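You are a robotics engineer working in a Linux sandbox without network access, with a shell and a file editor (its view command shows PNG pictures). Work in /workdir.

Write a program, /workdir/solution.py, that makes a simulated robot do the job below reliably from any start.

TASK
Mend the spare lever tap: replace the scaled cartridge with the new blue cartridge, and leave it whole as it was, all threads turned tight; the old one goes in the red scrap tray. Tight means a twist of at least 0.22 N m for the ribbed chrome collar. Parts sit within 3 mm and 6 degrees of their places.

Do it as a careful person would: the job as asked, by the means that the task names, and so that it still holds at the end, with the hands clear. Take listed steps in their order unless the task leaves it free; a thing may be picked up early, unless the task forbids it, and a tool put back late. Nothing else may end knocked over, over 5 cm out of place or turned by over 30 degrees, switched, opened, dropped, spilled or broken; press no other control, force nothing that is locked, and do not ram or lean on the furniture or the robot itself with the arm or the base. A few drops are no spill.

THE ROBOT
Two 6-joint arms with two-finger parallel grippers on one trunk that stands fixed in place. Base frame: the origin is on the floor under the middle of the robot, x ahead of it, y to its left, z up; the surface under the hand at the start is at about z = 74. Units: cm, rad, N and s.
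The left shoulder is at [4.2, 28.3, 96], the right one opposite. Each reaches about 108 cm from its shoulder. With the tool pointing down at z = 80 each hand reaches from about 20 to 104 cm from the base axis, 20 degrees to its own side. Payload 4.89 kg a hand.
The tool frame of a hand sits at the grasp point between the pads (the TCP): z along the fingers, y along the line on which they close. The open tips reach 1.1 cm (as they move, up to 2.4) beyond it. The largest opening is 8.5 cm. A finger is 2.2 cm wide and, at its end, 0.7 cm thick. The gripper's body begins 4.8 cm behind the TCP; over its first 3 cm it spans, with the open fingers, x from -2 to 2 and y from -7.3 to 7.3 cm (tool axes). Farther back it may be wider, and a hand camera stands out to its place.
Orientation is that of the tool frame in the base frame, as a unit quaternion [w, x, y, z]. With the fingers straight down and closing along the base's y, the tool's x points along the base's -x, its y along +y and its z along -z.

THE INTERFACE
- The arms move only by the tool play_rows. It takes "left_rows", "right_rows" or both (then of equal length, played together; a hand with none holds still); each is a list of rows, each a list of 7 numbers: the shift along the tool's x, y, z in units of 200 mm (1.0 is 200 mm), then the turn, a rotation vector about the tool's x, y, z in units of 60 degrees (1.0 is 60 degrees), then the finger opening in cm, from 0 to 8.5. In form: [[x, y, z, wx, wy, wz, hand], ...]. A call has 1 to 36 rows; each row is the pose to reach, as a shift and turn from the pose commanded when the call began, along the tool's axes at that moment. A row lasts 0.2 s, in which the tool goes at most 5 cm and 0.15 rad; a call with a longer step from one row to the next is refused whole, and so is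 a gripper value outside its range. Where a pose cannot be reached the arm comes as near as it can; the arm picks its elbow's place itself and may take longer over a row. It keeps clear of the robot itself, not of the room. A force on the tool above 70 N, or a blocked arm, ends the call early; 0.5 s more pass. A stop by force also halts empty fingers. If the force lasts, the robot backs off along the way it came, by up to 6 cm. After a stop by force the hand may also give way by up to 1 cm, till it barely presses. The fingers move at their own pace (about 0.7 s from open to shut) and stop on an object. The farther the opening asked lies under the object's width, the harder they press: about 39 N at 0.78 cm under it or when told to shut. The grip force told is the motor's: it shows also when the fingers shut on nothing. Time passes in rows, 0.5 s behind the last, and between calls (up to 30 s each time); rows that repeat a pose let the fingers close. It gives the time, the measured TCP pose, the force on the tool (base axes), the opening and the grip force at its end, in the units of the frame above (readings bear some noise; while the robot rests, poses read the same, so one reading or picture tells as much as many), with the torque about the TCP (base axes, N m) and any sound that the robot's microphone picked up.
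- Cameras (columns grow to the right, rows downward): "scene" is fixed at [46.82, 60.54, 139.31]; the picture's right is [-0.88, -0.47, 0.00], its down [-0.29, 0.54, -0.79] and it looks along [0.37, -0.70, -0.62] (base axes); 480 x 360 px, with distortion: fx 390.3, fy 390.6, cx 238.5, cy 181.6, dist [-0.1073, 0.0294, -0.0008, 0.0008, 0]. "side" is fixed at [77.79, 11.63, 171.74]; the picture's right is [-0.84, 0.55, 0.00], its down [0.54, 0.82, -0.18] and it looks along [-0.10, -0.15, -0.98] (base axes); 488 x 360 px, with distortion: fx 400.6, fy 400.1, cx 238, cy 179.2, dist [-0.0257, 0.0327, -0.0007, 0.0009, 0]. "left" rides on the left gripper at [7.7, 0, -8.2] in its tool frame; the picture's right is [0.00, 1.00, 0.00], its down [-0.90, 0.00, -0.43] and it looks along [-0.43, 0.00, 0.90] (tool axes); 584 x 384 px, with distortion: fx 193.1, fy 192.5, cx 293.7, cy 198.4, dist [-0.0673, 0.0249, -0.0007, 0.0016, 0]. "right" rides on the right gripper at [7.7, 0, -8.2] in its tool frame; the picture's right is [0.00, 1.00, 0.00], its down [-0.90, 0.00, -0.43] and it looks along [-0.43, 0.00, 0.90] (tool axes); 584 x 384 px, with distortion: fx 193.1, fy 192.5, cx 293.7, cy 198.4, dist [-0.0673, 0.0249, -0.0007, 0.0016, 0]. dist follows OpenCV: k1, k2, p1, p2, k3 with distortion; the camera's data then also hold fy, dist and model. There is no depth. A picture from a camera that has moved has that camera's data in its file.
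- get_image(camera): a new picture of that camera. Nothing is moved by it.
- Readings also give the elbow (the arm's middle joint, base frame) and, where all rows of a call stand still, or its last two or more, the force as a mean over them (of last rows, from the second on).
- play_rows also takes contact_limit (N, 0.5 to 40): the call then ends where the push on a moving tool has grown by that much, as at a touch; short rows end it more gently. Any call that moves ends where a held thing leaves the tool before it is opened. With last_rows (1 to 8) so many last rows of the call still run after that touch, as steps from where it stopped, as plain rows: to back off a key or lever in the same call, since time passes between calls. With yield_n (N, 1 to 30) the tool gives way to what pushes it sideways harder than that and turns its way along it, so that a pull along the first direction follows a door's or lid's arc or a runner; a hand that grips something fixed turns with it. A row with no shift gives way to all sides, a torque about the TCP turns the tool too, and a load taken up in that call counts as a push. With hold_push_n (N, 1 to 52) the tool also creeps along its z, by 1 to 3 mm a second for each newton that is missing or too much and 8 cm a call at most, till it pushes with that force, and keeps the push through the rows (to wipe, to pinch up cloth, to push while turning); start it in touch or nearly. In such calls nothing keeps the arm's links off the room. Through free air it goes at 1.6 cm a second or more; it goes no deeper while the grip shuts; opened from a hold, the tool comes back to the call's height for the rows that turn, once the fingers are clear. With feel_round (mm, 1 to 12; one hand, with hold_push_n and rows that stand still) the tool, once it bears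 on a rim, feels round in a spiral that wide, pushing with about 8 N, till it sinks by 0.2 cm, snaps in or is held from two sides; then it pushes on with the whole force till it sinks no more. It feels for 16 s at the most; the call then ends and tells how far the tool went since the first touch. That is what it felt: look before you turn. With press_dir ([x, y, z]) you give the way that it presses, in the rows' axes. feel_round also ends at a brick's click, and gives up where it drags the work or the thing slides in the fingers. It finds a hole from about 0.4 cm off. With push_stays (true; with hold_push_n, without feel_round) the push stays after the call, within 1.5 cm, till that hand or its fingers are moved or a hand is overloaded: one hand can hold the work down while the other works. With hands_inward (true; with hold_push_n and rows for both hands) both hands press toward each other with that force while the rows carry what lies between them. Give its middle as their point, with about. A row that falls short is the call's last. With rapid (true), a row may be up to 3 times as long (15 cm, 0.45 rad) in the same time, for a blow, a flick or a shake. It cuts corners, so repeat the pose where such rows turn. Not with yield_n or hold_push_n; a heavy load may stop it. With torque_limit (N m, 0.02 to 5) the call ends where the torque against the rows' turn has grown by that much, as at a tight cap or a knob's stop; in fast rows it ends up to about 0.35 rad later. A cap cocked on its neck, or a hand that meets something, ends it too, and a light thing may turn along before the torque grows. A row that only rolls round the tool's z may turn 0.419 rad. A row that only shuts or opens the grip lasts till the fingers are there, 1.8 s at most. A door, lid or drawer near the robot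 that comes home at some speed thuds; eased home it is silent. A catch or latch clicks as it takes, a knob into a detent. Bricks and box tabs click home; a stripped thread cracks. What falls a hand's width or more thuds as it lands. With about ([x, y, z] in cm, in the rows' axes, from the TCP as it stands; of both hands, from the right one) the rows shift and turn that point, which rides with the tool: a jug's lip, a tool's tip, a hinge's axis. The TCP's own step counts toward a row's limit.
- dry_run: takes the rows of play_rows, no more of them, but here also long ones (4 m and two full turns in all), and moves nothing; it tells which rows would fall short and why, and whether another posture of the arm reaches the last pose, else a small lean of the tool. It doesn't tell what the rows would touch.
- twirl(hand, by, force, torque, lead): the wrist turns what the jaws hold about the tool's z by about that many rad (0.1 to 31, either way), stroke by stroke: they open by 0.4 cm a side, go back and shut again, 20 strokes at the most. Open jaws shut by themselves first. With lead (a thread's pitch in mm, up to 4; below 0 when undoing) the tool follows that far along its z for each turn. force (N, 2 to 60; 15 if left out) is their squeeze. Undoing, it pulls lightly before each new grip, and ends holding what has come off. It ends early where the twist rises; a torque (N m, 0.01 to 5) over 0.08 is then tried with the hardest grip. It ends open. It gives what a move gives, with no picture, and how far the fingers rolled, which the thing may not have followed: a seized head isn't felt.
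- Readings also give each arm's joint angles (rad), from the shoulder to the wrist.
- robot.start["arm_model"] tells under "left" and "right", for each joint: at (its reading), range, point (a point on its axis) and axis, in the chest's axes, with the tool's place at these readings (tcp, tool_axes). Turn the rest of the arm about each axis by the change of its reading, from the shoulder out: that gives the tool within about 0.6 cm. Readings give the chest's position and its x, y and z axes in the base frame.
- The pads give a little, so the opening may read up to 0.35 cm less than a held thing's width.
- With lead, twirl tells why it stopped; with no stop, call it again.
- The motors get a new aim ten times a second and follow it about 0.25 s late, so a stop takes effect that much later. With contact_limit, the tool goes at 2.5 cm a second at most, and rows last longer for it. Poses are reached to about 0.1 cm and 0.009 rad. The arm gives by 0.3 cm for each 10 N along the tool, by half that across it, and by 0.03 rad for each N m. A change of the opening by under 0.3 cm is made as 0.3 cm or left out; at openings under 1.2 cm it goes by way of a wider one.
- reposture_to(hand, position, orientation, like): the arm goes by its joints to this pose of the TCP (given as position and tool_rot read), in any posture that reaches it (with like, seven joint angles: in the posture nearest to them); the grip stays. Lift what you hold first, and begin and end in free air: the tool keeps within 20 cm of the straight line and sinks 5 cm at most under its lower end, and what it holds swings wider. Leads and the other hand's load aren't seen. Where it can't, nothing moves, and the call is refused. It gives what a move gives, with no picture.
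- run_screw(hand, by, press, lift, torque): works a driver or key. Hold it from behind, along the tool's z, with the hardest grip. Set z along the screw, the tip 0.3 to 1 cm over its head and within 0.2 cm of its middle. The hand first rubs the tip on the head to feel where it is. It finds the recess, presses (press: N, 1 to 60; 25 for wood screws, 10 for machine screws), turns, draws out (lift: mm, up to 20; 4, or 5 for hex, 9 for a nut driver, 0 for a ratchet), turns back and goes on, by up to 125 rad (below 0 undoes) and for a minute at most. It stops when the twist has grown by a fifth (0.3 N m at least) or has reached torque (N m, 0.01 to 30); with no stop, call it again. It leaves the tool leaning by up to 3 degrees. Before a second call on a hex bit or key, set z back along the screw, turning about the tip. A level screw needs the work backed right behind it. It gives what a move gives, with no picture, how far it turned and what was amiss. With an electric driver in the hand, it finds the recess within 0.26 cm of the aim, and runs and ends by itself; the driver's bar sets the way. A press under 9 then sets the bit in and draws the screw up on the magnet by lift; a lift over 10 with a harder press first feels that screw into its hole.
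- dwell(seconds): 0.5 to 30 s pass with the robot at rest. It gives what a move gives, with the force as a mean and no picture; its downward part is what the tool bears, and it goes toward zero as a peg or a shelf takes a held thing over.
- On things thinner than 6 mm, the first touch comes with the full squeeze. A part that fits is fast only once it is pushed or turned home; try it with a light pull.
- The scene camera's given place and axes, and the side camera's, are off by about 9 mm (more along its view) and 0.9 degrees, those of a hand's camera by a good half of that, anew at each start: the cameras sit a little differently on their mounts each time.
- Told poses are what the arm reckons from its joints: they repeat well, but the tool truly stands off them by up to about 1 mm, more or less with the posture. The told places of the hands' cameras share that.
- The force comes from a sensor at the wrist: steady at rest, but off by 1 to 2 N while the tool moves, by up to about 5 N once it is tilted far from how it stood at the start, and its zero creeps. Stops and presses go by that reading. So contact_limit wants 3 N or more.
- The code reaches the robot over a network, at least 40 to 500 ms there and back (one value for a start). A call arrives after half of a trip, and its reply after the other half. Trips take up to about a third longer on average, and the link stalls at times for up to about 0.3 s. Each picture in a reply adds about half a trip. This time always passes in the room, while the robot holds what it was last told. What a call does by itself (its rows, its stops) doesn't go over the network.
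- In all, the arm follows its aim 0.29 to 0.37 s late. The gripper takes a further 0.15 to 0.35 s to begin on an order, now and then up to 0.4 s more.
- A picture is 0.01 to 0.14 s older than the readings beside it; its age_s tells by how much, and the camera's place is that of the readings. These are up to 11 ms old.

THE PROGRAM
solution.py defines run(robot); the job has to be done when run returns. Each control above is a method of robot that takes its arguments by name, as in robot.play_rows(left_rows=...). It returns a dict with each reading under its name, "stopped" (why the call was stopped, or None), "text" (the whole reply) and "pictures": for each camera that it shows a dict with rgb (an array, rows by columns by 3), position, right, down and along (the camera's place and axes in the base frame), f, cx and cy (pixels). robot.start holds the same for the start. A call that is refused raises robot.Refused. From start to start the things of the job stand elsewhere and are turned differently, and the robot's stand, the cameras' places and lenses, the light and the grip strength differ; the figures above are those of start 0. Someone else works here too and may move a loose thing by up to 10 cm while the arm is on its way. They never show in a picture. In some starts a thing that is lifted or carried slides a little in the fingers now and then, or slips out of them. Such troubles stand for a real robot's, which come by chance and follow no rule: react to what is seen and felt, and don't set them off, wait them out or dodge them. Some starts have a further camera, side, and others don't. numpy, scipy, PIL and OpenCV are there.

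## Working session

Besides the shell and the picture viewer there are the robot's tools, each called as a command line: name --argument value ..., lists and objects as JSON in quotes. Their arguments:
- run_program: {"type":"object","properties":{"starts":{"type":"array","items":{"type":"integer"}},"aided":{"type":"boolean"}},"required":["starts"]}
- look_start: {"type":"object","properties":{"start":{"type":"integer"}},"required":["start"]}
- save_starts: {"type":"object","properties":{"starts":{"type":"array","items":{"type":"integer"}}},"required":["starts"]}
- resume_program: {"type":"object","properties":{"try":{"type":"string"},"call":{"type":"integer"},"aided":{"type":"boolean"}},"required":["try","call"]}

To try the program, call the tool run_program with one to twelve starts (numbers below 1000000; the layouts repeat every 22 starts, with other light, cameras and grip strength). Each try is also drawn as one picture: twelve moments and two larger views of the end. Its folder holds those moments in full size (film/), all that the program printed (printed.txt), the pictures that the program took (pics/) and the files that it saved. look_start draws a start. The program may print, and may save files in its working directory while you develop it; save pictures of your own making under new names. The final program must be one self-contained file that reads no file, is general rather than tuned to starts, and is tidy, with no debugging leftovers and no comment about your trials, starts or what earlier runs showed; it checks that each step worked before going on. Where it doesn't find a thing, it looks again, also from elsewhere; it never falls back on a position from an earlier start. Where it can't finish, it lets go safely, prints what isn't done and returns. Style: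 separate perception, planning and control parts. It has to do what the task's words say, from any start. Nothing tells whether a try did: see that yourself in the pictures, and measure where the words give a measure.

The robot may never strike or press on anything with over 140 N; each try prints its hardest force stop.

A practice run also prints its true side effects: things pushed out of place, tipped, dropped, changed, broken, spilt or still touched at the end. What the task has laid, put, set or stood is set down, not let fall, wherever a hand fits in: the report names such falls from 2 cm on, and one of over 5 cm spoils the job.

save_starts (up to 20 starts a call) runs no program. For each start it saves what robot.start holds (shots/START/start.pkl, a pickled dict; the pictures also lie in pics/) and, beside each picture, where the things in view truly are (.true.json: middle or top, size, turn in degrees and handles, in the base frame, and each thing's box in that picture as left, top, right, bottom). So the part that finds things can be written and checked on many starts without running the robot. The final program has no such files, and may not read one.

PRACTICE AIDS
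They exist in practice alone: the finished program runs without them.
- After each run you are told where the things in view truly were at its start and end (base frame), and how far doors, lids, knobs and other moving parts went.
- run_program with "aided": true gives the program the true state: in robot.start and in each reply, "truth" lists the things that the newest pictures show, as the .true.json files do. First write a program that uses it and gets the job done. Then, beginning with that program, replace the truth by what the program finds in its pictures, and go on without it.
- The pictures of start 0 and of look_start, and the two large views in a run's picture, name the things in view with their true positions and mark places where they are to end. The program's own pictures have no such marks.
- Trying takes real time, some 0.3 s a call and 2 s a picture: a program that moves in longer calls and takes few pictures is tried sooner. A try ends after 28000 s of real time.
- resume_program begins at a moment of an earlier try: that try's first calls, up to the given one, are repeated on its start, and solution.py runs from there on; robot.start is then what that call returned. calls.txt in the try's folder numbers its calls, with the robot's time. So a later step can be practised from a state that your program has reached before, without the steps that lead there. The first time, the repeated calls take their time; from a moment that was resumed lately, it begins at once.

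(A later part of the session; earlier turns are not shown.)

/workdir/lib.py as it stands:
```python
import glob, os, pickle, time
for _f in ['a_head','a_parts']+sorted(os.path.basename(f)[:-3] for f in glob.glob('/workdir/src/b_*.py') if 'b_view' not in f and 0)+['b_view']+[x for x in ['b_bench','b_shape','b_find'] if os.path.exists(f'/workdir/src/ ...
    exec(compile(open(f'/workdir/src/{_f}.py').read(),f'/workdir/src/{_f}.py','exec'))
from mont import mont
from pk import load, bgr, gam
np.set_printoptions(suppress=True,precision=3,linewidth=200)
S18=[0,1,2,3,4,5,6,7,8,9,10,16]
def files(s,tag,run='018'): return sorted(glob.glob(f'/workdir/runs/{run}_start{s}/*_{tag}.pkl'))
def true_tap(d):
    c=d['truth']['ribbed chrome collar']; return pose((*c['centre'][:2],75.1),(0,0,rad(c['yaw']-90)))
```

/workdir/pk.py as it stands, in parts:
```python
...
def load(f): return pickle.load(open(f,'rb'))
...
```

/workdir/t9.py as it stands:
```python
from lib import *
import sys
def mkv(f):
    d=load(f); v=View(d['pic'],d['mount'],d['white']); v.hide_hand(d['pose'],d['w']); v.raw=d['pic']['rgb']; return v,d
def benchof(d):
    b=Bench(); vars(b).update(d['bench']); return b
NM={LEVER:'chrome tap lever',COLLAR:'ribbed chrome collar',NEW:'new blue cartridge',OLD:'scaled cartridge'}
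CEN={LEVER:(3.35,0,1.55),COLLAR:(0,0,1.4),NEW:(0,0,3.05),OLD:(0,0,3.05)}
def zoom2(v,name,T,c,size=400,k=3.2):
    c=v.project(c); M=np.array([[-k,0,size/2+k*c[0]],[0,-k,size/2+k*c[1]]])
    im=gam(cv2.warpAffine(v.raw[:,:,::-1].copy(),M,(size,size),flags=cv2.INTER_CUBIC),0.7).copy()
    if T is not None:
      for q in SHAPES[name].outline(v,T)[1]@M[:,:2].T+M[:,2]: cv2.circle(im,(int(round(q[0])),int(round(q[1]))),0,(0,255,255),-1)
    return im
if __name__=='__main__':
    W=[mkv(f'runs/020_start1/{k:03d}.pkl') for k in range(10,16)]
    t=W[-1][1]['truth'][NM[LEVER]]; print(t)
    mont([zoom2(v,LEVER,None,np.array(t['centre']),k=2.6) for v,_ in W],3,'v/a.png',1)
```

```bash
cd /workdir && cat t12.py && grep -n "look\|touch\|find_ring" runs/022_start21/log.txt | sed -n 1,50p | cut -c1-140
```

```text
from t9 import *
import sys
fs=[f'runs/{sys.argv[1]}/{int(k):03d}.pkl' for k in sys.argv[2:]]
for f in fs:
    d=load(f); print(f[-7:],d['pose'][:3,3],d['w'],{k[:9]:(t.get('centre'),t.get('tilt')) for k,t in d['truth'].items() if k in NM.values()})
mont([gam(bgr(f)) for f in fs],2,'v/a.png',1,[f[-7:] for f in fs])
2:[4 11s] look 1
4:[6 17s] look 2
5:[8 19s] look 3
6:[10 21s] look 4
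7:[12 25s] look 5
8:[14 29s] look 6
9:[16 36s] look 7
11:[16 36s] find_ring -> [ 75.48 -13.81  75.1 ] y179.9 t0.0  
16:[19 50s] look 8
18:[26 62s] touch 6 -> False | at [76.57  0.83 88.56] w6.33 F[-0.3  0.2  0.4] Tz0.00 
22:[30 67s] look 9
25:[32 74s] look 10
27:[34 79s] touch 3.500 -> True | at [ 71.91 -22.19  77.54] w4.17 F[ 0.3 -0.3  1.9] Tz0.01 
29:[37 83s] look 11
33:[40 92s] look 12
35:[46 102s] touch 6 -> False | at [76.64  0.93 85.1 ] w7.23 F[0.1 0.  0.3] Tz0.03 
39:[69 157s] touch 14 -> False | at [76.65  0.93 91.08] w4.92 F[ 0.3  0.3 -1.3] Tz0.02 
40:[70 157s] look 13
43:[72 164s] look 14
45:[74 169s] touch 3.500 -> True | at [ 81.   -24.    77.51] w4.92 F[ 0.1 -1.   1.8] Tz0.01 
47:[77 173s] look 15
52:[79 179s] look 16
54:[86 192s] touch 6 -> False | at [76.62  0.86 86.34] w5.73 F[-0.6  0.6  0.7] Tz0.00 
58:[90 198s] look 17
60:[91 198s] look 18
64:[99 213s] look 19
65:[101 216s] look 20
66:[103 223s] look 21
68:[105 233s] look 22
69:[107 237s] look 23
70:[109 245s] look 24
74:[112 259s] look 25
76:[118 270s] touch 6 -> True | at [73.4  11.32 79.52] w5.28 F[-0.3 -0.8  1.8] Tz-0.02 
78:[123 280s] look 26
79:[125 283s] look 27
80:[127 290s] look 28
82:[129 300s] look 29
83:[131 304s] look 30
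84:[133 312s] look 31
88:[136 323s] look 32
90:[143 335s] touch 6 -> True | at [73.55 11.28 79.46] w5.28 F[ 0.  -0.2  1.6] Tz-0.01 
92:[148 346s] look 33
93:[150 349s] look 34
94:[152 356s] look 35
96:[154 365s] look 36
97:[156 370s] look 37
98:[158 378s] look 38
102:[161 394s] look 39
104:[166 403s] touch 6 -> True | at [74.1  10.69 79.01] w5.28 F[-1.4  0.2  2.3] Tz0.02 
106:[171 413s] look 40
```

```bash
cd /workdir && python t12.py 022_start21 22 23 24 25 && python - <<'P'
import pickle,numpy as np
np.set_printoptions(suppress=True,precision=2)
d=pickle.load(open('runs/022_start21/025.pkl','rb'))
for k,t in d['truth'].items(): print(k,t)
print(d['bench']['tap'],d['bench']['tray'],d['bench']['ring'])
P
```

```text
022.pkl [74.2  10.61 86.94] 8.49 {'new blue ': ([84.0, -15.9, 78.3], 8), 'ribbed ch': ([81.0, -23.9, 76.5], 0), 'chrome ta': ([69.6, -24.5, 76.6], 0), 'scaled ca': ([73.2, 11.3, 76.9], 90)}
023.pkl [74.18 10.6  86.89] 8.49 {'new blue ': ([84.0, -15.9, 78.3], 8), 'ribbed ch': ([81.0, -23.9, 76.5], 0), 'chrome ta': ([69.6, -24.5, 76.6], 0), 'scaled ca': ([73.2, 11.3, 76.9], 90)}
024.pkl [74.22 10.54 86.87] 8.49 {'new blue ': ([84.0, -15.9, 78.3], 8), 'ribbed ch': ([81.0, -23.9, 76.5], 0), 'chrome ta': ([69.6, -24.5, 76.6], 0), 'scaled ca': ([73.2, 11.3, 76.9], 90)}
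025.pkl [72.83 11.71 82.67] 7.2 {'new blue ': ([84.0, -15.9, 78.3], 8), 'ribbed ch': ([81.0, -23.9, 76.5], 0), 'chrome ta': ([69.6, -24.5, 76.6], 0), 'scaled ca': ([73.2, 11.3, 76.9], 90)}
new blue cartridge {'name': 'new blue cartridge', 'centre': [84.0, -15.9, 78.3], 'size': [3.5, 3.4, 6.7], 'yaw': 21.0, 'tilt': 8, 'foot_top_z': [74.8, 81.9]}
ribbed chrome collar {'name': 'ribbed chrome collar', 'centre': [81.0, -23.9, 76.5], 'size': [5.0, 5.0, 2.8], 'yaw': -77.0, 'tilt': 0, 'foot_top_z': [75.1, 77.9]}
chrome tap lever {'name': 'chrome tap lever', 'centre': [69.6, -24.5, 76.6], 'size': [4.2, 10.9, 3.1], 'yaw': -45.0, 'tilt': 0, 'foot_top_z': [75.1, 78.2]}
scrap tray {'name': 'scrap tray', 'top': [76.5, 20.0, 75.5], 'size': [11.4, 9.4], 'yaw': -90.0}
red scrap tray {'name': 'red scrap tray', 'centre': [76.5, 20.0, 76.2], 'size': [12.0, 10.0, 2.2], 'yaw': -90.0, 'tilt': 0, 'foot_top_z': [75.1, 77.3]}
spare lever tap {'name': 'spare lever tap', 'centre': [73.6, 1.0, 79.3], 'size': [13.0, 15.9, 8.5], 'yaw': -90.0, 'tilt': 0, 'foot_top_z': [75.1, 83.6]}
lever tap work board {'name': 'lever tap work board', 'centre': [78.5, 1.0, 75.1], 'size': [62.0, 27.0, 2.2], 'yaw': -90.0, 'tilt': 0, 'foot_top_z': [74.0, 76.2]}
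lever tap leaflet {'name': 'lever tap leaflet', 'centre': [103.7, 3.1, 87.3], 'size': [42.0, 19.3, 26.5], 'yaw': -90.0, 'tilt': 0, 'foot_top_z': [74.0, 100.5]}
scaled cartridge {'name': 'scaled cartridge', 'centre': [73.2, 11.3, 76.9], 'size': [3.5, 3.4, 6.7], 'yaw': -130.0, 'tilt': 90, 'foot_top_z': [74.5, 79.3]}
[[-1.   -0.   -0.   76.59]
 [ 0.   -1.    0.    0.91]
 [ 0.   -0.    1.   75.1 ]
 [ 0.    0.    0.    1.  ]] [[ 1.    0.03  0.   76.97]
 [-0.03  1.    0.   20.72]
 [ 0.    0.    1.   75.1 ]
 [ 0.    0.    0.    1.  ]] [[ -1.    -0.     0.    75.48]
 [  0.    -1.     0.   -13.81]
 [  0.     0.     1.    75.1 ]
 [  0.     0.     0.     1.  ]]
```

View /workdir/v/a.png

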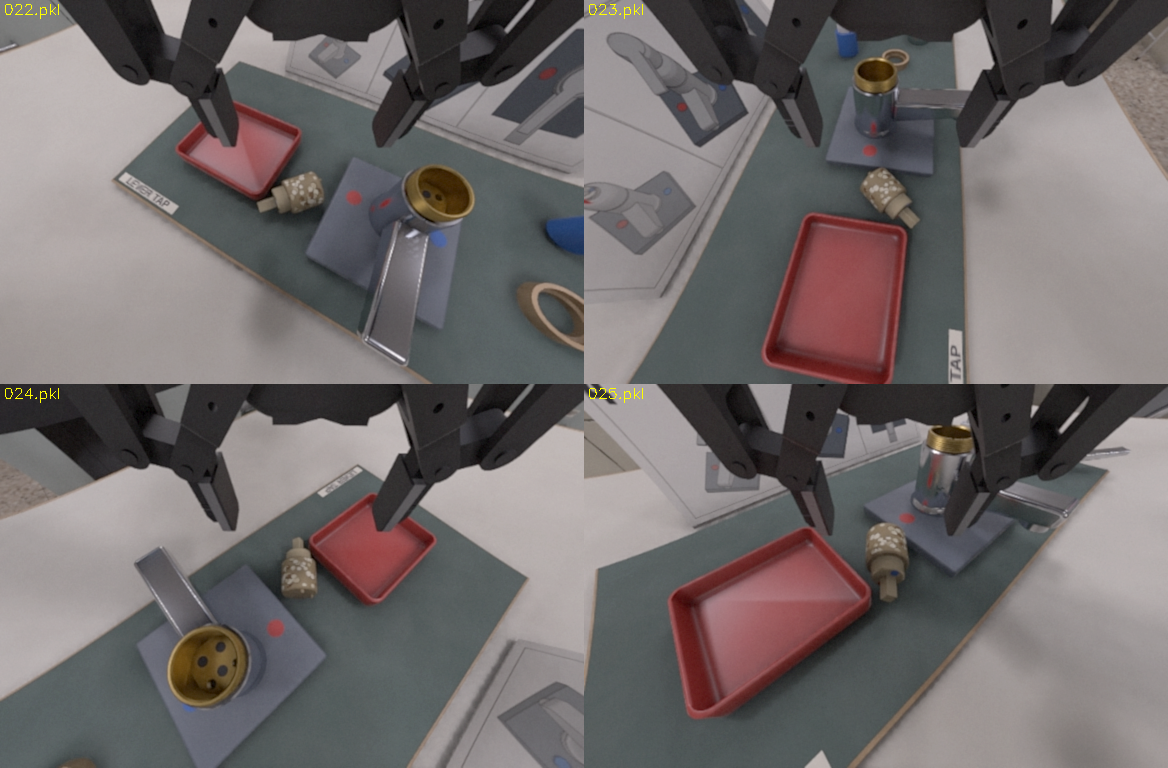

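```bash
cd /workdir && cat src/b_view.py src/b_bench.py
```

```text
# ============================================================================
# Perception
# ============================================================================

class View:
    """One picture with the place and the lens of its camera.

    Colours are kept as logarithms: lightness, red against green and blue against green.
    """

    def __init__(self, picture, mount=np.eye(4), white=(0.0, 0.0)):
        axes = np.column_stack([picture["right"], picture["down"], picture["along"]])
        self.told = pose(picture["position"], Rotation.from_matrix(axes).as_rotvec())
        self.camera = self.told @ mount
        self.focal = np.array([picture["f"], picture.get("fy", picture["f"])])
        self.centre = np.array([picture["cx"], picture["cy"]])
        self.dist = np.array(picture.get("dist", np.zeros(5)), float)
        self.rgb = cv2.GaussianBlur(np.asarray(picture["rgb"], np.float32), (0, 0), 0.6) + 12
        red, green, blue = np.log(self.rgb).transpose(2, 0, 1)
        self.colour = np.dstack([(red + green + blue) / 3, red - green - white[0], blue - green - white[1]])
        self.colour = self.colour.astype(np.float32)
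        self.size = np.array(self.rgb.shape[1::-1])
        self.hidden = np.zeros(self.rgb.shape[:2], np.float32)

    @property
    def eye(self):
        return self.camera[:3, 3]

    def project(self, points, camera=None):
        """Pixels of points in the base frame; far outside the picture for those that it cannot show."""
        camera = self.camera if camera is None else camera
        local = (np.asarray(points, float) - camera[:3, 3]) @ camera[:3, :3]
        depth = np.maximum(local[..., 2], 1e-3)
        x, y = local[..., 0] / depth, local[..., 1] / depth
        k1, k2, p1, p2, k3 = self.dist
        widest = 1.2 * np.sum((self.size / 2 / self.focal) ** 2)
        r2 = np.minimum(x * x + y * y, widest)
        radial = 1 + r2 * (k1 + r2 * (k2 + r2 * k3))
        near = r2 < widest
        u = x * radial + near * (2 * p1 * x * y + p2 * (r2 + 2 * x * x))
        v = y * radial + near * (2 * p2 * x * y + p1 * (r2 + 2 * y * y))
        return np.stack([u, v], -1) * self.focal + self.centre

    def rays(self, pixels):
        """Unit directions in the base frame along which the pixels look."""
        pixels = np.asarray(pixels, float)
        matrix = np.array([[self.focal[0], 0, self.centre[0]], [0, self.focal[1], self.centre[1]], [0, 0, 1]])
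        flat = cv2.undistortPoints(pixels.reshape(-1, 1, 2), matrix, self.dist).reshape(-1, 2)
        local = np.column_stack([flat, np.ones(len(flat))])
        return unit(local @ self.camera[:3, :3].T).reshape(*pixels.shape[:-1], 3)

    def at_height(self, pixels, z):
        rays = self.rays(pixels)
        return self.eye + rays * ((z - self.eye[2]) / np.minimum(rays[..., 2], -1e-3))[..., None]

    def cover(self, corners):
        """Mask of the pixels that a convex thing with these corners covers."""
        pairs = np.array(list(itertools.combinations(corners[::max(1, len(corners) // 32)], 2)))
        points = (pairs[:, :1] + np.linspace(0, 1, 7)[:, None] * (pairs[:, 1:] - pairs[:, :1])).reshape(-1, 3)
        points = points[(points - self.eye) @ self.camera[:3, 2] > 0.5]
        mask = np.zeros(self.hidden.shape, np.uint8)
        if len(points):
            cv2.fillConvexPoly(mask, cv2.convexHull(np.round(self.project(points)).astype(np.int32)), 1)
        return mask > 0

    def hide_hand(self, tool, opening):
        half, tip = opening / 2, finger_reach(opening)
        pad = [(1.15, half, tip), (1.15, half + 0.8, tip), (1.15, half, tip - 3.8), (1.15, half + 1.3, tip - 2.4)]
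        link = [(1.4, half, tip - 3.8), (1.4, half + 1.5, tip - 3.1), (2.0, half - 0.1, tip - 4.8),
                (1.4, half + 3.0, tip - 4.2), (2.0, 0.6, -7.5), (1.5, 6.8, -7.5)]
        for corners, side in itertools.product((pad, link), (-1, 1)):
            self.hidden[self.cover(apply(tool, [(s * x, side * y, z) for x, y, z in corners for s in (-1, 1)]))] = 1
        self.hidden[self.cover(apply(tool, list(itertools.product((-2, 2), (-4, 4), (-4.8, -9)))))] = 1

    def shows(self, pixels):
        """Whether the pixels lie in the picture and clear of the fingers."""
        inside = np.all((pixels > 2) & (pixels < self.size - 3), -1)
        return inside & (sample(self.hidden, pixels) < 0.5)


def hide_solids(view, solids):
    for solid in solids:
        view.hidden[view.cover(solid.corners())] = 1


def sample(image, pixels):
    """Values of an image between its pixels."""
    pixels = np.asarray(pixels)
    flat = np.clip(pixels.reshape(-1, 2), -10, 5000).astype(np.float32)
    grid = np.resize(flat, (max(1, -(-len(flat) // 512)), 512, 2)) if len(flat) else np.zeros((1, 512, 2), np.float32)
    values = cv2.remap(image, grid, None, cv2.INTER_LINEAR, borderMode=cv2.BORDER_REPLICATE)
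    return values.reshape(-1, *image.shape[2:])[:len(flat)].reshape(*pixels.shape[:-1], *image.shape[2:])


def grid_on(T, low, high, step):
    """Points of a rectangle in the x-y plane of a frame, as an array of rows (x) by columns (y)."""
    x, y = (np.arange(a, b + step / 2, step) for a, b in zip(low, high))
    local = np.stack([*np.meshgrid(x, y, indexing="ij"), np.zeros((len(x), len(y)))], -1)
    return apply(T, local)


def ramp(value, low, high):
    return np.clip((value - low) / (high - low), 0, 1)


def colour_map(view, points):
    """Colours at points in the base frame, and where the picture shows them."""
    pixels = view.project(points)
    return sample(view.colour, pixels), view.shows(pixels)


def greenness(colour):
    return ramp(-np.hypot(colour[..., 1] - BOARD_TINT[0], colour[..., 2] - BOARD_TINT[1]), -0.1, -0.04)


def redness(colour):
    return ramp(colour[..., 1] - np.abs(colour[..., 2]), 0.1, 0.45)


def blueness(colour):
    return ramp(colour[..., 2] - 0.5 * colour[..., 1], 0.28, 0.58)


def tan(colour):
    return ramp(-colour[..., 2], 0.06, 0.15) * (1 - redness(colour) * (colour[..., 1] > 0.4))


def table_tint(view):
    """Tint of the white table top in a picture, which is the camera's colour cast."""
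    colour, seen = colour_map(view, grid_on(shift(z=TABLE_Z), (40, -50), (115, 50), 1.0))
    colour = colour[seen & (colour[..., 0] < np.log(245))]
    return np.median(colour[colour[:, 0] > np.percentile(colour[:, 0], 60), 1:], 0)


def best_rectangle(view, feature, frame, reach, half, band, step, yaws):
    """Pose at which a rectangle is best filled with a feature that its surroundings lack, and the contrast."""
    best = (-np.inf, None)
    inner, outer = (tuple(2 * int(round((h + extra) / step)) + 1 for h in half[::-1]) for extra in (0, band))
    for yaw in yaws:
        points = grid_on(frame @ turn(z=yaw), (-reach, -reach), (reach, reach), step)
        colour, seen = colour_map(view, points)
        value = (seen * (feature(colour) - 0.5)).astype(np.float32)
        inside, both = (cv2.boxFilter(value, -1, size, normalize=False, borderType=cv2.BORDER_CONSTANT)
                        for size in (inner, outer))
        score = inside / np.prod(inner) - (both - inside) / (np.prod(outer) - np.prod(inner))
        index = np.unravel_index(np.argmax(score), score.shape)
        if score[index] > best[0]:
            best = float(score[index]), placed(frame @ turn(z=yaw), points[index])
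    return best[1], best[0]


def find_board(view):
    """Pose of the green board's middle, up to a half turn, or None."""
    frame = shift(75, 0, BOARD_Z)
    board, _ = best_rectangle(view, greenness, frame, 75, BOARD_HALF, 3, 0.75, rad(np.arange(0, 180, 4)))
    board, contrast = best_rectangle(view, greenness, board, 40, BOARD_HALF, 2, 0.25, rad(np.arange(-3, 3.1, 0.5)))
    return board if contrast > 0.5 else None


def board_edges(view, board, reach):
    """Points along the board's four edges, their outward normals and the pixels at which the green ends."""
    points, normals = [], []
    for axis, sign in itertools.product((0, 1), (-1, 1)):
        for along in np.arange(1.5, 2 * BOARD_HALF[1 - axis] - 1, 1.0) - BOARD_HALF[1 - axis]:
            normals.append(np.roll([sign, 0], axis).tolist() + [0])
            points.append(np.roll([sign * BOARD_HALF[axis], along], axis).tolist() + [0])
    points, normals = np.array(points), np.array(normals, float)
    pixels, across = outline_in(view, apply(board, points), np.cross(UP, normals) @ board[:3, :3].T)
    outward = view.project(apply(board, points + 0.1 * normals)) - pixels
    across *= np.sign(np.sum(across * outward, 1))[:, None]
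    steps = np.arange(-reach - 4, reach + 4.1, 0.25)
    lines = pixels[:, None] + steps[:, None] * across[:, None]
    colour = sample(view.colour, lines)
    inside, outside = colour[:, :6].mean(1), colour[:, -6:].mean(1)
    light = np.exp(colour[..., 0])
    share = (light - np.exp(inside[:, :1])) / np.maximum(np.exp(outside[:, :1]) - np.exp(inside[:, :1]), 1)
    good = view.shows(lines).all(1) & (greenness(inside) > 0.6) & (np.abs(outside[:, 1:]).max(1) < 0.06)
    good &= (outside[:, 0] > inside[:, 0] + 0.15) & (share.min(1) > -0.25) & (share.max(1) < 1.3)
    where = steps[-1] + 0.125 - 0.25 * np.clip(share, 0, 1).sum(1)
    return points[good], across[good], (pixels + where[:, None] * across)[good]


def outline_in(view, points, tangents):
    """Pixels of points on an outline and the outline's normals in the picture."""
    pixels = view.project(points)
    along = view.project(points + 0.01 * tangents) - pixels
    along /= np.maximum(np.linalg.norm(along, axis=-1, keepdims=True), 1e-9)
    return pixels, along[..., ::-1] * (1, -1)


def find_dots(view, frame, reach, feature, radius):
    """Middles of the whole round dots of a colour that lie in a frame's x-y plane, near its origin."""
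    step = radius / 8
    points = grid_on(frame, (-reach, -reach), (reach, reach), step)
    colour, seen = colour_map(view, points)
    value = feature(colour).astype(np.float32)
    offsets = np.hypot(*np.mgrid[-14:15, -14:15]) / 8
    disc, around = offsets < 0.8, (offsets > 1.35) & (offsets < 1.7)
    score = cv2.filter2D(value, -1, (disc / disc.sum() - 2 * around / around.sum()).astype(np.float32))
    dots = []
    for i, j in np.argwhere((score == ndimage.maximum_filter(score, 17)) & (score > 0.55)):
        window = slice(i - 14, i + 15), slice(j - 14, j + 15)
        if value[window].shape != offsets.shape or not seen[window][offsets < 1.5].all():
            continue
        weight = value[window] * (offsets < 1.5)
        spots = points[window].reshape(-1, 3)
        middle = np.average(spots, 0, weight.ravel())
        spread = np.sqrt(np.linalg.eigvalsh(np.cov(spots[:, :2].T, aweights=weight.ravel()))) * 2 / radius
        if 0.82 < spread[0] and spread[1] < min(1.3, 1.2 * spread[0]):
            dots.append(middle)
    return dots


def plate_dots(view, tap, reach):
    """The plate's dots near their expected places, as pairs of a point in the tap's frame and a pixel."""
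    pairs = []
    for point, feature in zip(PLATE_DOTS, (redness, blueness)):
        expected = tap @ shift(*point)
        dots = find_dots(view, expected, reach + 2 * DOT_RADIUS, feature, DOT_RADIUS)
        if dots:
            pairs.append((point, view.project(min(dots, key=lambda dot: np.linalg.norm(dot - expected[:3, 3])))))
    return pairs


def tap_between(red, blue, height):
    """The tap's pose from the places of its plate's dots."""
    return pose((*(red + blue)[:2] / 2, height), (0, 0, np.arctan2(*(blue - red)[1::-1]) - np.pi / 2))


def find_tap(views, board):
    """Pose of the tap, from a red and a blue dot at the right distance anywhere on the board, or None."""
    level = board @ shift(z=PLATE_DOTS[0, 2])
    reds, blues = (np.array([dot for view in views for dot in find_dots(view, level, 24, feature, DOT_RADIUS)])
                   for feature in (redness, blueness))
    best = 0, None
    for red, blue in itertools.product(reds, blues):
        if abs(np.linalg.norm(blue - red) - 2 * PLATE_DOTS[1, 1]) < 0.5:
            alike = [dots[np.linalg.norm(dots - dot, axis=1) < 0.7] for dots, dot in ((reds, red), (blues, blue))]
            support = len(alike[0]) * len(alike[1])
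            if support > best[0]:
                best = support, tap_between(*(np.median(dots, 0) for dots in alike), board[2, 3])
    return best[1]


def follow_tap(view, tap):
    """The tap's pose from one picture, if it is within a centimetre of where it was; else None."""
    expected = apply(tap, PLATE_DOTS)
    dots = np.array([view.at_height(pixel, expected[0, 2]) for _, pixel in plate_dots(view, tap, 1.2)])
    if len(dots) == 2 and abs(np.linalg.norm(dots[1] - dots[0]) - 2 * PLATE_DOTS[1, 1]) < 0.25:
        return tap_between(*dots, tap[2, 3])
    if len(dots):
        return tap if np.linalg.norm(expected - dots[:, None], axis=2).min() < 0.3 else None
    around = expected[:, None] + circle((0, 0, 0), 1.6 * DOT_RADIUS)[0]
    return None if view.shows(view.project(around)).all(1).any() else tap


def find_tray(view, near, reach):
    """Pose of the red tray around a pose, or None."""
    half, level = np.add(TRAY_HALF, 0.2), placed(near, (*near[:2, 3], BOARD_Z + TRAY_RIM / 2))
    tray, _ = best_rectangle(view, redness, level, reach + 9, half, 1.5, 0.4, rad(np.arange(-90, 90, 6)))
    tray, contrast = best_rectangle(view, redness, tray, 11, half, 1.5, 0.2, rad(np.arange(-6, 6.1, 1.5)))
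    return raised(tray, -TRAY_RIM / 2) if contrast > 0.45 else None


def find_ring(view, board):
    """Pose of the tan ring on the board, or None."""
    ring, contrast = best_rectangle(view, tan, raised(board, RING[2]), 32, (2.2, 2.2), 1, 0.25, [0])
    return raised(ring, -RING[2]) if contrast > 0.2 else None


def calibrate(views, mount, board, tap, reach):
    """Fit the camera's true place on the hand, the board and the tap to pictures from several sides.

    Returns these three poses and the mean miss of the plate's dots in pixels.
    """
    edges = [board_edges(view, board, reach) for view in views]
    dots = [plate_dots(view, tap, 0.2 * reach + 0.4) if tap is not None else [] for view in views]

    def unpack(p):
        moved = board @ pose(p[6:9], (0, 0, p[9]))
        return (mount @ pose(p[:3], p[3:6]), moved,
                None if tap is None else tap @ pose((p[10], p[11], moved[2, 3] - tap[2, 3]), (0, 0, p[12])))

    def dot_misses(p):
        new_mount, _, new_tap = unpack(p)
        return np.ravel([view.project(apply(new_tap, point), view.told @ new_mount) - pixel
                         for view, pairs in zip(views, dots) for point, pixel in pairs])

    def misses(p):
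        new_mount, new_board, _ = unpack(p)
        terms = [new_mount[:3, 3] / 2, rotvec_of(new_mount) / 0.04, 0.01 * p[10:],
                 [(new_board[2, 3] - BOARD_Z) / 0.02], 3 * dot_misses(p)]
        for view, (points, across, pixels) in zip(views, edges):
            outward = np.sign(points) * (np.abs(points) >= (*BOARD_HALF, 1))
            eye = apply(inverse(new_board), view.eye)
            slope = np.sum(outward * (eye - points), 1) / eye[2]
            flank = outward * (slope * np.where(slope > 0, 0.8, 0.18))[:, None]
            miss = view.project(apply(new_board, points + flank), view.told @ new_mount) - pixels
            terms.append(0.3 * np.sum(miss * across, 1))
        return np.concatenate(terms)

    p = least_squares(misses, np.zeros(13), loss="soft_l1", f_scale=0.3).x
    for view in views:
        view.camera = view.told @ unpack(p)[0]
    return (*unpack(p), dot_misses(p))
```

```bash
cd /workdir && cat src/b_shape.py; cat t9.py | head -60
```

```text
def rounded(corners, radius, spacing):
    """Points and outward normals along a closed counter-clockwise polygon whose corners are rounded.

    A corner may carry its own radius as a third number.
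    """
    arcs = []
    for before, corner, after in zip([corners[-1], *corners], corners, [*corners[1:], corners[0]]):
        size = corner[2] if len(corner) > 2 else radius
        a, b = unit(np.subtract(corner[:2], before[:2])), unit(np.subtract(after[:2], corner[:2]))
        bend = np.arctan2(a[0] * b[1] - a[1] * b[0], a @ b)
        angles = np.arctan2(-a[0], a[1]) + np.linspace(0, bend, 2 + int(abs(bend) * max(7, size / spacing)))
        fan = np.column_stack([np.cos(angles), np.sin(angles)])
        start = corner[:2] - a * size * np.tan(abs(bend) / 2)
        arcs.append((start + np.sign(bend) * size * (fan - fan[0]), fan))
    points, normals = [], []
    for (arc, fan), (following, _) in zip(arcs, arcs[1:] + arcs[:1]):
        count = int(np.linalg.norm(following[0] - arc[-1]) / spacing)
        points += [arc, np.linspace(arc[-1], following[0], count + 2)[1:-1]]
        normals += [fan, np.tile(fan[-1], (count, 1))]
    return np.vstack(points), np.vstack(normals)


class Turned:
    """A body of revolution about z, from its counter-clockwise profile in radius and height."""

    def __init__(self, profile):
        flat, normal = rounded(profile, 0.05, 0.12)
        keep = flat[:, 0] > 0.1
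        angles = np.linspace(0, 2 * np.pi, 97, endpoint=False)[:, None]
        self.points, self.normals = (
            np.dstack(np.broadcast_arrays(v[:, 0] * np.cos(angles), v[:, 0] * np.sin(angles), v[:, 1]))
            for v in (flat[keep], normal[keep]))
        section = np.zeros((400, 200), np.uint8)
        for side in (1, -1):
            cv2.fillPoly(section, [np.round((flat * (side, 1) + 0.4) * 50).astype(np.int32)], 1)
        self.section = cv2.erode(section, np.ones((5, 5), np.uint8)) > 0

    def holds(self, points):
        r = np.minimum(np.hypot(points[..., 0], points[..., 1]) + 0.4, 3.9)
        z = np.clip(points[..., 2] + 0.4, 0, 7.9)
        return self.section[(z * 50 + 0.5).astype(int), (r * 50 + 0.5).astype(int)]


class Bar:
    """A bar with rounded edges that runs from one (x, z) to another and tapers by `taper` on one flank."""

    def __init__(self, start, end, half, taper=0.0, edge=0.1):
        dx, dz = np.subtract(end, start)
        T = pose((start[0], 0, start[1]), (0, np.arctan2(dx, dz), 0))
        self.frame, self.half, self.length, self.taper = inverse(T), np.array(half), np.hypot(dx, dz), taper
        x, y = half
        section, around = rounded([(x, -y), (x, y), (-x, y), (-x, -y)], edge, 0.15)
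        side, normal = rounded([(-1, 0), (0, 0), (0, self.length), (-1, self.length)], edge, 0.15)
        keep = (side[:, 0] > -min(half)) & (normal[:, 0] >= -1e-6)
        side, normal = side[keep], normal[keep]
        flat = section[:, None] + np.maximum(side[:, :1], -edge) * around[:, None]
        flat = flat * (1 + np.minimum(side[:, :1] + edge, 0) / min(half))
        flat[..., 0] += (flat[..., 0] > 0) * taper * (1 - side[:, 1] / self.length)
        self.points = apply(T, np.dstack([flat, np.broadcast_to(side[:, 1], flat.shape[:2])]))
        self.normals = np.dstack([normal[:, :1] * around[:, None], np.broadcast_to(normal[:, 1], flat.shape[:2])])
        self.normals = self.normals @ T[:3, :3].T

    def holds(self, points):
        x, y, z = np.moveaxis(apply(self.frame, points), -1, 0)
        thick, wide = self.half - 0.05
        return ((-thick < x) & (x < thick + self.taper * (1 - z / self.length)) & (np.abs(y) < wide)
                & (0.05 < z) & (z < self.length - 0.05))


def circle(middle, radius, face=1):
    """A circle on an up-facing or down-facing face: its points, their outward directions and the face's normal."""
    angles = np.linspace(0, 2 * np.pi, max(16, int(radius * 40)), endpoint=False)
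    out = np.column_stack([np.cos(angles), np.sin(angles), 0 * angles])
    return np.array(middle) + radius * out, out, np.tile(face * UP, (len(out), 1))


def stroke(start, end, face=1):
    """A straight line on such a face."""
    along = np.subtract(end, start)
    points = np.linspace(start, end, int(np.linalg.norm(along) / 0.08))
    return points, np.tile(unit(np.cross(along, UP)), (len(points), 1)), np.tile(face * UP, (len(points), 1))


def zero_line(body, values):
    """Points at which a function over a body's surface passes zero, with the normals and the line's tangents."""
    found = []
    slopes, spans = np.gradient(values), np.gradient(body.points, axis=(0, 1))
    for di, dj in ((1, 0), (0, 1)):
        i, j = np.nonzero((values * np.roll(values, (-di, -dj), (0, 1)))[:, :-1] < 0)
        here, there = (i, j), ((i + di) % len(values), j + dj)
        share = (values[here] / (values[here] - values[there]))[:, None]
        tangents = spans[0][here] * slopes[1][here][:, None] - spans[1][here] * slopes[0][here][:, None]
        found.append((body.points[here] * (1 - share) + body.points[there] * share, body.normals[here], tangents))
    return [np.vstack(field) for field in zip(*found)]


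HORIZON = -0.15


def mirrored_rise(normals, back, up=UP):
    """How steeply the line of sight rises after a mirror; `back` points to the eye."""
    return 2 * np.sum(normals * back, -1) * (normals @ up) - back @ up


class Shape:
    """A part as the camera sees it: its surface, and the lines that show on its faces."""

    def __init__(self, bodies, marks, is_chrome=False):
        self.bodies, self.is_chrome = bodies, is_chrome
        points = np.vstack([body.points.reshape(-1, 3) for body in bodies])
        normals = np.vstack([body.normals.reshape(-1, 3) for body in bodies])
        areas = np.concatenate([np.linalg.norm(np.cross(*np.gradient(body.points, axis=(0, 1))), axis=-1).ravel()
                                for body in bodies])
        bare = ~self.holds(points)
        self.points, self.normals = points[bare], normals[bare]
        self.marks = [np.vstack(field) for field in zip(*marks)]
        order = np.random.default_rng(0).permutation(bare.sum())
        total = np.cumsum(areas[bare][order])
        patches = order[np.searchsorted(total, (np.arange(320) + 0.5) / 320 * total[-1])]
        self.patches, self.patch_normals = self.points[patches], self.normals[patches]

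    def holds(self, points):
        return np.any([body.holds(points) for body in self.bodies], 0)

    def in_sight(self, points, eye):
        """Whether the part itself leaves the points visible from an eye, all in its frame."""
        steps = 0.15 * 1.2 ** np.arange(23)
        return ~self.holds(points[:, None] + steps[:, None] * unit(eye - points)[:, None]).any(1)

    def outline(self, view, T):
        """Points in the part's frame at which its picture has edges, their pixels and the edges' normals.

        Chrome that lies on the bench melts into it where it mirrors it, so there its edge is the mirrored horizon.
        """
        eye = apply(inverse(T), view.eye)
        facing = np.abs(np.sum(self.normals * unit(eye - self.points), 1))
        lies_low = self.is_chrome and T[2, 3] < BOARD_Z + 5.5
        rim = np.flatnonzero(facing < 0.1 * (not lies_low))
        rim = rim[np.argsort(facing[rim])]
        marks, outward, faces = self.marks
        bright = mirrored_rise(faces, unit(eye - marks), T[2, :3]) > (HORIZON if lies_low else -2)
        lines = [(marks[bright], faces[bright], np.cross(UP, outward[bright]))]
        lines += [zero_line(body, mirrored_rise(body.normals, unit(eye - body.points), T[2, :3]) - HORIZON)
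                  for body in self.bodies * int(lies_low)]
        points, normals, tangents = (np.vstack(field) for field in zip(*lines))
        shown = np.sum(normals * unit(eye - points), 1) > 0.15
        points = np.vstack([self.points[rim], points[shown]])
        tangents = unit(np.vstack([np.cross(self.normals[rim], eye - self.points[rim]), tangents[shown]]) + 1e-12)
        visible = self.in_sight(points, eye)
        pixels, across = outline_in(view, apply(T, points[visible]), tangents[visible] @ T[:3, :3].T)
        _, first = np.unique(np.round(pixels / 2) @ (1, 4096), return_index=True)
        return points[visible][first], pixels[first], across[first]


def make_shapes():
    cartridge = Shape(
        [Turned([(0, 0), (1.74, 0, 0.14), (1.74, 3.43, 0.14), (1.285, 3.43), (1.285, 4.61), (0, 4.61)]),
         Bar((0, 4.4), (0, 6.42), (0.45, 0.45), edge=0.08)],
        [circle((0, 0, 3.43), 1.3), circle((0, 0, 4.61), 1.27), *(circle(dot, 0.31) for dot in NECK_DOTS)])
    collar = Shape(
        [Turned([(2.15, 0), (2.47, 0), (2.47, 1.0, 1.0), (2.38, 2.3, 1.0), (2.02, 2.72, 0.8), (1.48, 2.92, 0.2),
                 (1.36, 2.92), (1.36, 2.06), (2.15, 2.06)])],
        [circle((0, 0, 2.92), 1.36), circle((0, 0, 0), 2.15, -1), circle((0, 0, 0), 2.45, -1)], True)
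    socket = [(0.5, 0.5, 0), (-0.5, 0.5, 0), (-0.5, -0.5, 0), (0.5, -0.5, 0)]
    lever = Shape(
        [Turned([(0, 0), (2.05, 0), (2.05, 2.28, 0.88), (1.0, 2.97, 1.5), (0, 3.07)]),
         Bar((1.0, 2.18), (3.4, 2.62), (0.19, 0.865), 0.3), Bar((3.3, 2.6), (8.75, 2.89), (0.19, 0.865), 0.25)],
        [stroke((8.58, -0.715, 3.08), (8.58, 0.715, 3.08)), circle((0, 0, 0), 2.03, -1),
         *(stroke(a, b, -1) for a, b in zip(socket, socket[1:] + socket[:1])),
         *(stroke((x0, y, z0), (x1, y, z1)) for y in (-0.715, 0.715)
           for x0, z0, x1, z1 in ((2.0, 2.57, 3.3, 2.79), (3.3, 2.79, 8.58, 3.08)))], True)
    return {OLD: cartridge, NEW: cartridge, COLLAR: collar, LEVER: lever}


SHAPES = make_shapes()


def edges_near(view, pixels, across, reach):
    """Offsets and strengths (0 to 1) of the edges that cross short lines through the pixels."""
    steps = np.arange(-reach - 1, reach + 1.1, 0.5)
    along = across[:, ::-1] * (1, -1)
    lines = pixels[:, None] + steps[:, None] * across[:, None]
    profile = sum(sample(view.rgb, lines + side * along[:, None]) for side in (-1.2, 0, 1.2)) / 3
    change = profile[:, 2:] - profile[:, :-2]
    level = profile[:, 1:-1].mean(-1)
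    grey = change.mean(-1)
    size = np.sqrt(grey ** 2 + 2 * np.sum((change - grey[..., None]) ** 2, -1))
    before, middle, after = size[:, :-2], size[:, 1:-1], size[:, 2:]
    offsets = steps[2:-2] + 0.25 * (before - after) / np.minimum(before - 2 * middle + after, -1e-6)
    contrast = np.maximum(middle - 1.5, 0) / level[:, 1:-1]
    strengths = (middle > before) & (middle >= after)
    return np.clip(offsets, -reach - 1, reach + 1), strengths * contrast ** 2 / (contrast ** 2 + 0.05 ** 2)


def agreement(offsets, strengths, width):
    """For each line: the edge's offset as the near edges make it likely, and the trust in it."""
    weights = strengths * np.exp(-0.5 * (offsets / width) ** 2)
    total = weights.sum(1)
    return np.sum(weights * offsets, 1) / np.maximum(total, 1e-9), total / (total + 0.25)


def moved(T, frame, motion):
    """A pose after a shift and a turn that are given in another frame."""
    return frame @ pose(motion[:3], motion[3:]) @ inverse(frame) @ T


def open_outline(shape, view, T, solids):
    """The stretches of a part's outline that neither the hand nor other things hide."""
    points, pixels, across = shape.outline(view, T)
    points = apply(T, points)
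    keep = view.shows(pixels - 1.5 * across) & view.shows(pixels + 1.5 * across)
    sight = points[:, None] + (0.1 * 1.35 ** np.arange(17))[:, None] * unit(view.eye - points)[:, None]
    for solid in solids:
        keep &= solid.distance(sight).min(1) > 0
    return points[keep], pixels[keep], across[keep]


def pixel_motion(view, points, frame):
    """How the pixels of points move with each shift along and each turn about a frame's axes."""
    pixels = view.project(points)
    return np.stack([(view.project(apply(moved(np.eye(4), frame, 1e-4 * motion), points)) - pixels) / 1e-4
                     for motion in np.eye(6)], -1)


def refine(shape, views, T, frame, spread, solids=(), widths=(1.7, 1.2, 0.9, 0.7, 0.7)):
    """Lay a part's outline on the edges in the pictures.

    `spread` tells how far it may have shifted along and turned about the axes of `frame`.
    Returns the pose and the share of the outline that the pictures bear out.
    """
    motion, stiffness, share = np.zeros(6), np.diag(1 / np.square(spread)), 0.0
    for width in widths:
        slopes, offsets, strengths = [], [], []
        for view in views:
            points, pixels, across = open_outline(shape, view, moved(T, frame, motion), solids)
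            slopes.append(np.einsum("ni,nik->nk", across, pixel_motion(view, points, frame @ shift(*motion[:3]))))
            for store, values in zip((offsets, strengths), edges_near(view, pixels, across, np.ceil(2.5 * width))):
                store.append(values)
        slopes, offsets, strengths = np.vstack(slopes), np.vstack(offsets), np.vstack(strengths)
        if len(slopes) < 20:
            return T, 0.0
        step = np.zeros(6)
        for _ in range(5):
            rest, trust = agreement(offsets - (slopes @ step)[:, None], strengths, width)
            weighted = slopes.T * (0.4 * trust)
            step += np.linalg.solve(weighted @ slopes + stiffness, weighted @ rest - stiffness @ (motion + step))
        motion += step
        share = np.max(strengths * np.exp(-0.5 * ((offsets - (slopes @ step)[:, None]) / 0.7) ** 2), 1).mean()
    return moved(T, frame, motion), float(share)
from lib import *
import sys
def mkv(f):
    d=load(f); v=View(d['pic'],d['mount'],d['white']); v.hide_hand(d['pose'],d['w']); v.raw=d['pic']['rgb']; return v,d
def benchof(d):
    b=Bench(); vars(b).update(d['bench']); return b
NM={LEVER:'chrome tap lever',COLLAR:'ribbed chrome collar',NEW:'new blue cartridge',OLD:'scaled cartridge'}
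CEN={LEVER:(3.35,0,1.55),COLLAR:(0,0,1.4),NEW:(0,0,3.05),OLD:(0,0,3.05)}
def zoom2(v,name,T,c,size=400,k=3.2):
    c=v.project(c); M=np.array([[-k,0,size/2+k*c[0]],[0,-k,size/2+k*c[1]]])
    im=gam(cv2.warpAffine(v.raw[:,:,::-1].copy(),M,(size,size),flags=cv2.INTER_CUBIC),0.7).copy()
    if T is not None:
      for q in SHAPES[name].outline(v,T)[1]@M[:,:2].T+M[:,2]: cv2.circle(im,(int(round(q[0])),int(round(q[1]))),0,(0,255,255),-1)
    return im
if __name__=='__main__':
    W=[mkv(f'runs/020_start1/{k:03d}.pkl') for k in range(10,16)]
    t=W[-1][1]['truth'][NM[LEVER]]; print(t)
    mont([zoom2(v,LEVER,None,np.array(t['centre']),k=2.6) for v,_ in W],3,'v/a.png',1)
```

```bash
cd /workdir && cat t8.py | head -50; cat mc.py; grep -n "look" runs/022_start9/log.txt | sed -n 8,18p; python t12.py 022_start9 13 14 15 12
```

```text
from lib import *
def mkbench(s):
    st=pickle.load(open(f'shots/{s}/start.pkl','rb')); import json
    tr={t['name']:t for f in glob.glob(f'shots/{s}/pics/*.true.json') for t in (lambda j: j if isinstance(j,list) else j.get('things',j))(json.load(open(f)))}
    c=tr['ribbed chrome collar']; tap=pose((*c['centre'][:2],75.1),(0,0,rad(c['yaw']-90)))
    b=Bench(); b.tap=tap; b.board=tap@shift(-2); b.tray=tap@shift(0,-19); b.ring=tap@shift(2,14.5)
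    b.parts={n:b.seat(n) for n in (LEVER,COLLAR,OLD)}; b.parts[NEW]=pose((*tr['new blue cartridge']['centre'][:2],75.2),(0.13,0,0))
    kin=min((Kinematics(st,k) for k in ('left','right')),key=lambda k:np.linalg.norm(k.shoulder-b.board[:3,3]))
    return b,Planner(kin,b)
def d(T,b): return 'None' if T is None else '%s t%.0f'%(np.round(apply(inverse(b.tap),T[:3,3]),1),np.degrees(tilt_of(T@FLIP)))
if __name__=='__main__':
  for s in (4,7,1):
    b,p=mkbench(s); print('---',s,b.tap[:2,3],p.kin.shoulder[1],'new',d(b.parts[NEW],b)); t=time.time()
    for n in (LEVER,COLLAR):
        g=p.on_tap_grasp(n); held=inverse(g)@b.parts.pop(n); g=raised(g,3 if n==LEVER else p.lift(g,4.9,(n,held))); T=p.parking(n,held,g)
        w=p.way(g,raised(T,1.2),WIDTH[n],(n,held)); print(n,'park',d(T,b),'yaw %.0f'%np.degrees(yaw_of(inverse(b.tap)@T@held)),len(w),[round(x[2,3]-75.1,1) for x in w[::3]],'%.1f'%(time.time()-t))
        b.parts[n]=T@held; print('   parked',p.is_parked(n))
    g=p.old_grasp(); held=inverse(g)@b.parts.pop(OLD); T,c=p.in_tray(held,g); print('old',d(g,b),d(T,b),c,len(p.way(raised(g,3.6),raised(T,3),3.5,(OLD,held))),'%.1f'%(time.time()-t)); b.parts[OLD]=T@held
    for n in (NEW,COLLAR,LEVER):
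        g=p.fitting_grasp(n); held=inverse(g)@b.parts.pop(n); T,c=p.over_tap(n,held,g); w=p.way(raised(g,1.2),T,WIDTH[n],(n,held)); print(n,d(g,b),d(T,b),'%.1f'%c,len(w),p.kin.solve([g,T])['roll'],'%.1f'%(time.time()-t)); b.parts[n]=b.seat(n)
    for n,k in ((NEW,1),(COLLAR,1),(COLLAR,2),(LEVER,1),(LEVER,3)):
        keep=b.parts[n]; b.parts[n]=b.tap@pose((8,-11,0),(0,0,1.0))@RESTS[n][k]
        for i in range(3):
            t=time.time(); m=p.turn_over(n)
            if m is None: print(n,k,'NONE'); break
            T=b.parts.pop(n); held=inverse(m[0])@T; w=p.way(raised(m[0],1.2),raised(m[2],1.2),m[1],(n,held))
            print(n,k,'take',d(m[0],b),m[1],'leave',d(m[2],b),'lean %.0f'%np.degrees(gap(m[2]@held,m[3])[1]),'tilt %.0f'%np.degrees(tilt_of(m[3])),w and len(w),'%.1fs'%(time.time()-t)); b.parts[n]=m[3]
            if p.is_parked(n): break
        b.parts[n]=keep
from t8 import *
import sys
def sample_pose(b,n,rng):
    others=b.solids(('floor',n)); P=SHAPES[n].points[::11]
    for _ in range(4000):
        k=rng.integers(len(RESTS[n])); xy=rng.normal(size=2)*7*(1 if rng.random()<0.7 else 2)
        T=b.tap@pose((*xy,0),(0,0,rng.uniform(-np.pi,np.pi)))@RESTS[n][k]
        mid=apply(T,MIDDLE[n]); T[2,3]+=b.floor(mid)-BOARD_Z
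        if n==LEVER and k:
            piv=pose(apply(T,MIDDLE[n]),(0,0,np.arctan2(T[1,0],T[0,0]))); H=P[P[:,0]>2.3]
            for p in np.arange(0.35,-0.5,-0.02):
                U=moved(T,piv,(0,0,0,0,p,0)); q=apply(U,H)
                if (q[:,2]-b.floor(q)).min()>0: break
            T=U
        q=apply(T,P)
        if (q[:,2]-b.floor(q)).min()<-0.1 or not b.on_board(q,-3).all(): continue
        d=min(s.distance(q).min() for s in others)
        if d<-0.1: continue
        q=q[q[:,2]>b.floor(apply(T,MIDDLE[n]))+0.3]; d=min(s.distance(q).min() for s in others)
        yield k,T,d
def can(p,n):
    b=p.bench; here=spun(n,b.parts[n]); best=np.inf,None
    G=fitting_grasps(n)+turning_grasps(n)
    for w in {g.width for g in G}:
        gs=[g for g in G if g.width==w]
        c=p.effort(here[None]@np.array([g.tool for g in gs])[:,None],n,w,True).min(1)+[g.cost for g in gs]
        if c.min()<best[0]: best=c.min(),gs[c.argmin()]
    return best
if __name__=='__main__':
  rng=np.random.default_rng(int(sys.argv[1])); bad=[]
  for n in (LEVER,COLLAR,NEW):
    print(n,len(turning_grasps(n))); res=[]
    for s in range(0,22,2):
        b,p=mkbench(s+int(sys.argv[1])%2); b.parts.pop(LEVER)
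        if n!=LEVER: b.parts.pop(COLLAR)
        if n==NEW: b.parts.pop(OLD); b.parts.pop(NEW)
        it=sample_pose(b,n,rng)
        for i in range(8):
            for k,T,d in it:
                if i%2==0 or d<0.15: break
            b.parts[n]=T; c,g=can(p,n); res.append((g is not None,g is not None and g.cost>0))
            if g is None: bad.append((s,n,k,T)); print('  none',s,k,apply(inverse(b.tap),apply(T,MIDDLE[n])).round(1),'hd %.0f'%np.degrees(np.arctan2(*(inverse(b.tap)@T)[1::-1,0 if n==LEVER else 2])),'d %.2f'%d,'tapx %.0f'%b.tap[0,3])
            del b.parts[n]
    print(n,'ok %.2f makeshift %.2f'%tuple(np.mean(res,0)))
16:[18 47s] look 8
22:[26 60s] look 9
27:[34 76s] look 10
28:[36 79s] look 11
29:[38 86s] look 12
31:[40 101s] look 13
32:[42 106s] look 14
33:[44 113s] look 15
39:[47 139s] look 16
40:[49 142s] look 17
41:[51 149s] look 18
013.pkl [ 89.06 -18.55  86.55] 8.52 {'new blue ': ([96.3, -7.9, 78.3], 8), 'ribbed ch': ([86.5, -4.0, 84.1], 0), 'chrome ta': ([86.4, -20.2, 77.7], 159), 'scaled ca': ([86.5, -4.0, 84.4], 0)}
014.pkl [ 89.06 -18.55  86.58] 8.52 {'new blue ': ([96.3, -7.9, 78.3], 8), 'ribbed ch': ([86.5, -4.0, 84.1], 0), 'chrome ta': ([86.4, -20.2, 77.7], 159), 'scaled ca': ([86.5, -4.0, 84.4], 0)}
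015.pkl [ 89.01 -18.6   86.66] 8.52 {'new blue ': ([96.3, -7.9, 78.3], 8), 'ribbed ch': ([86.5, -4.0, 84.1], 0), 'chrome ta': ([86.4, -20.2, 77.7], 159), 'scaled ca': ([86.5, -4.0, 84.4], 0)}
012.pkl [ 84.61 -13.54  97.1 ] 8.52 {'new blue ': ([96.3, -7.9, 78.3], 8), 'ribbed ch': ([86.5, -4.0, 84.1], 0), 'chrome ta': ([86.4, -20.2, 77.7], 159), 'scaled ca': ([86.5, -4.0, 84.4], 0)}
```

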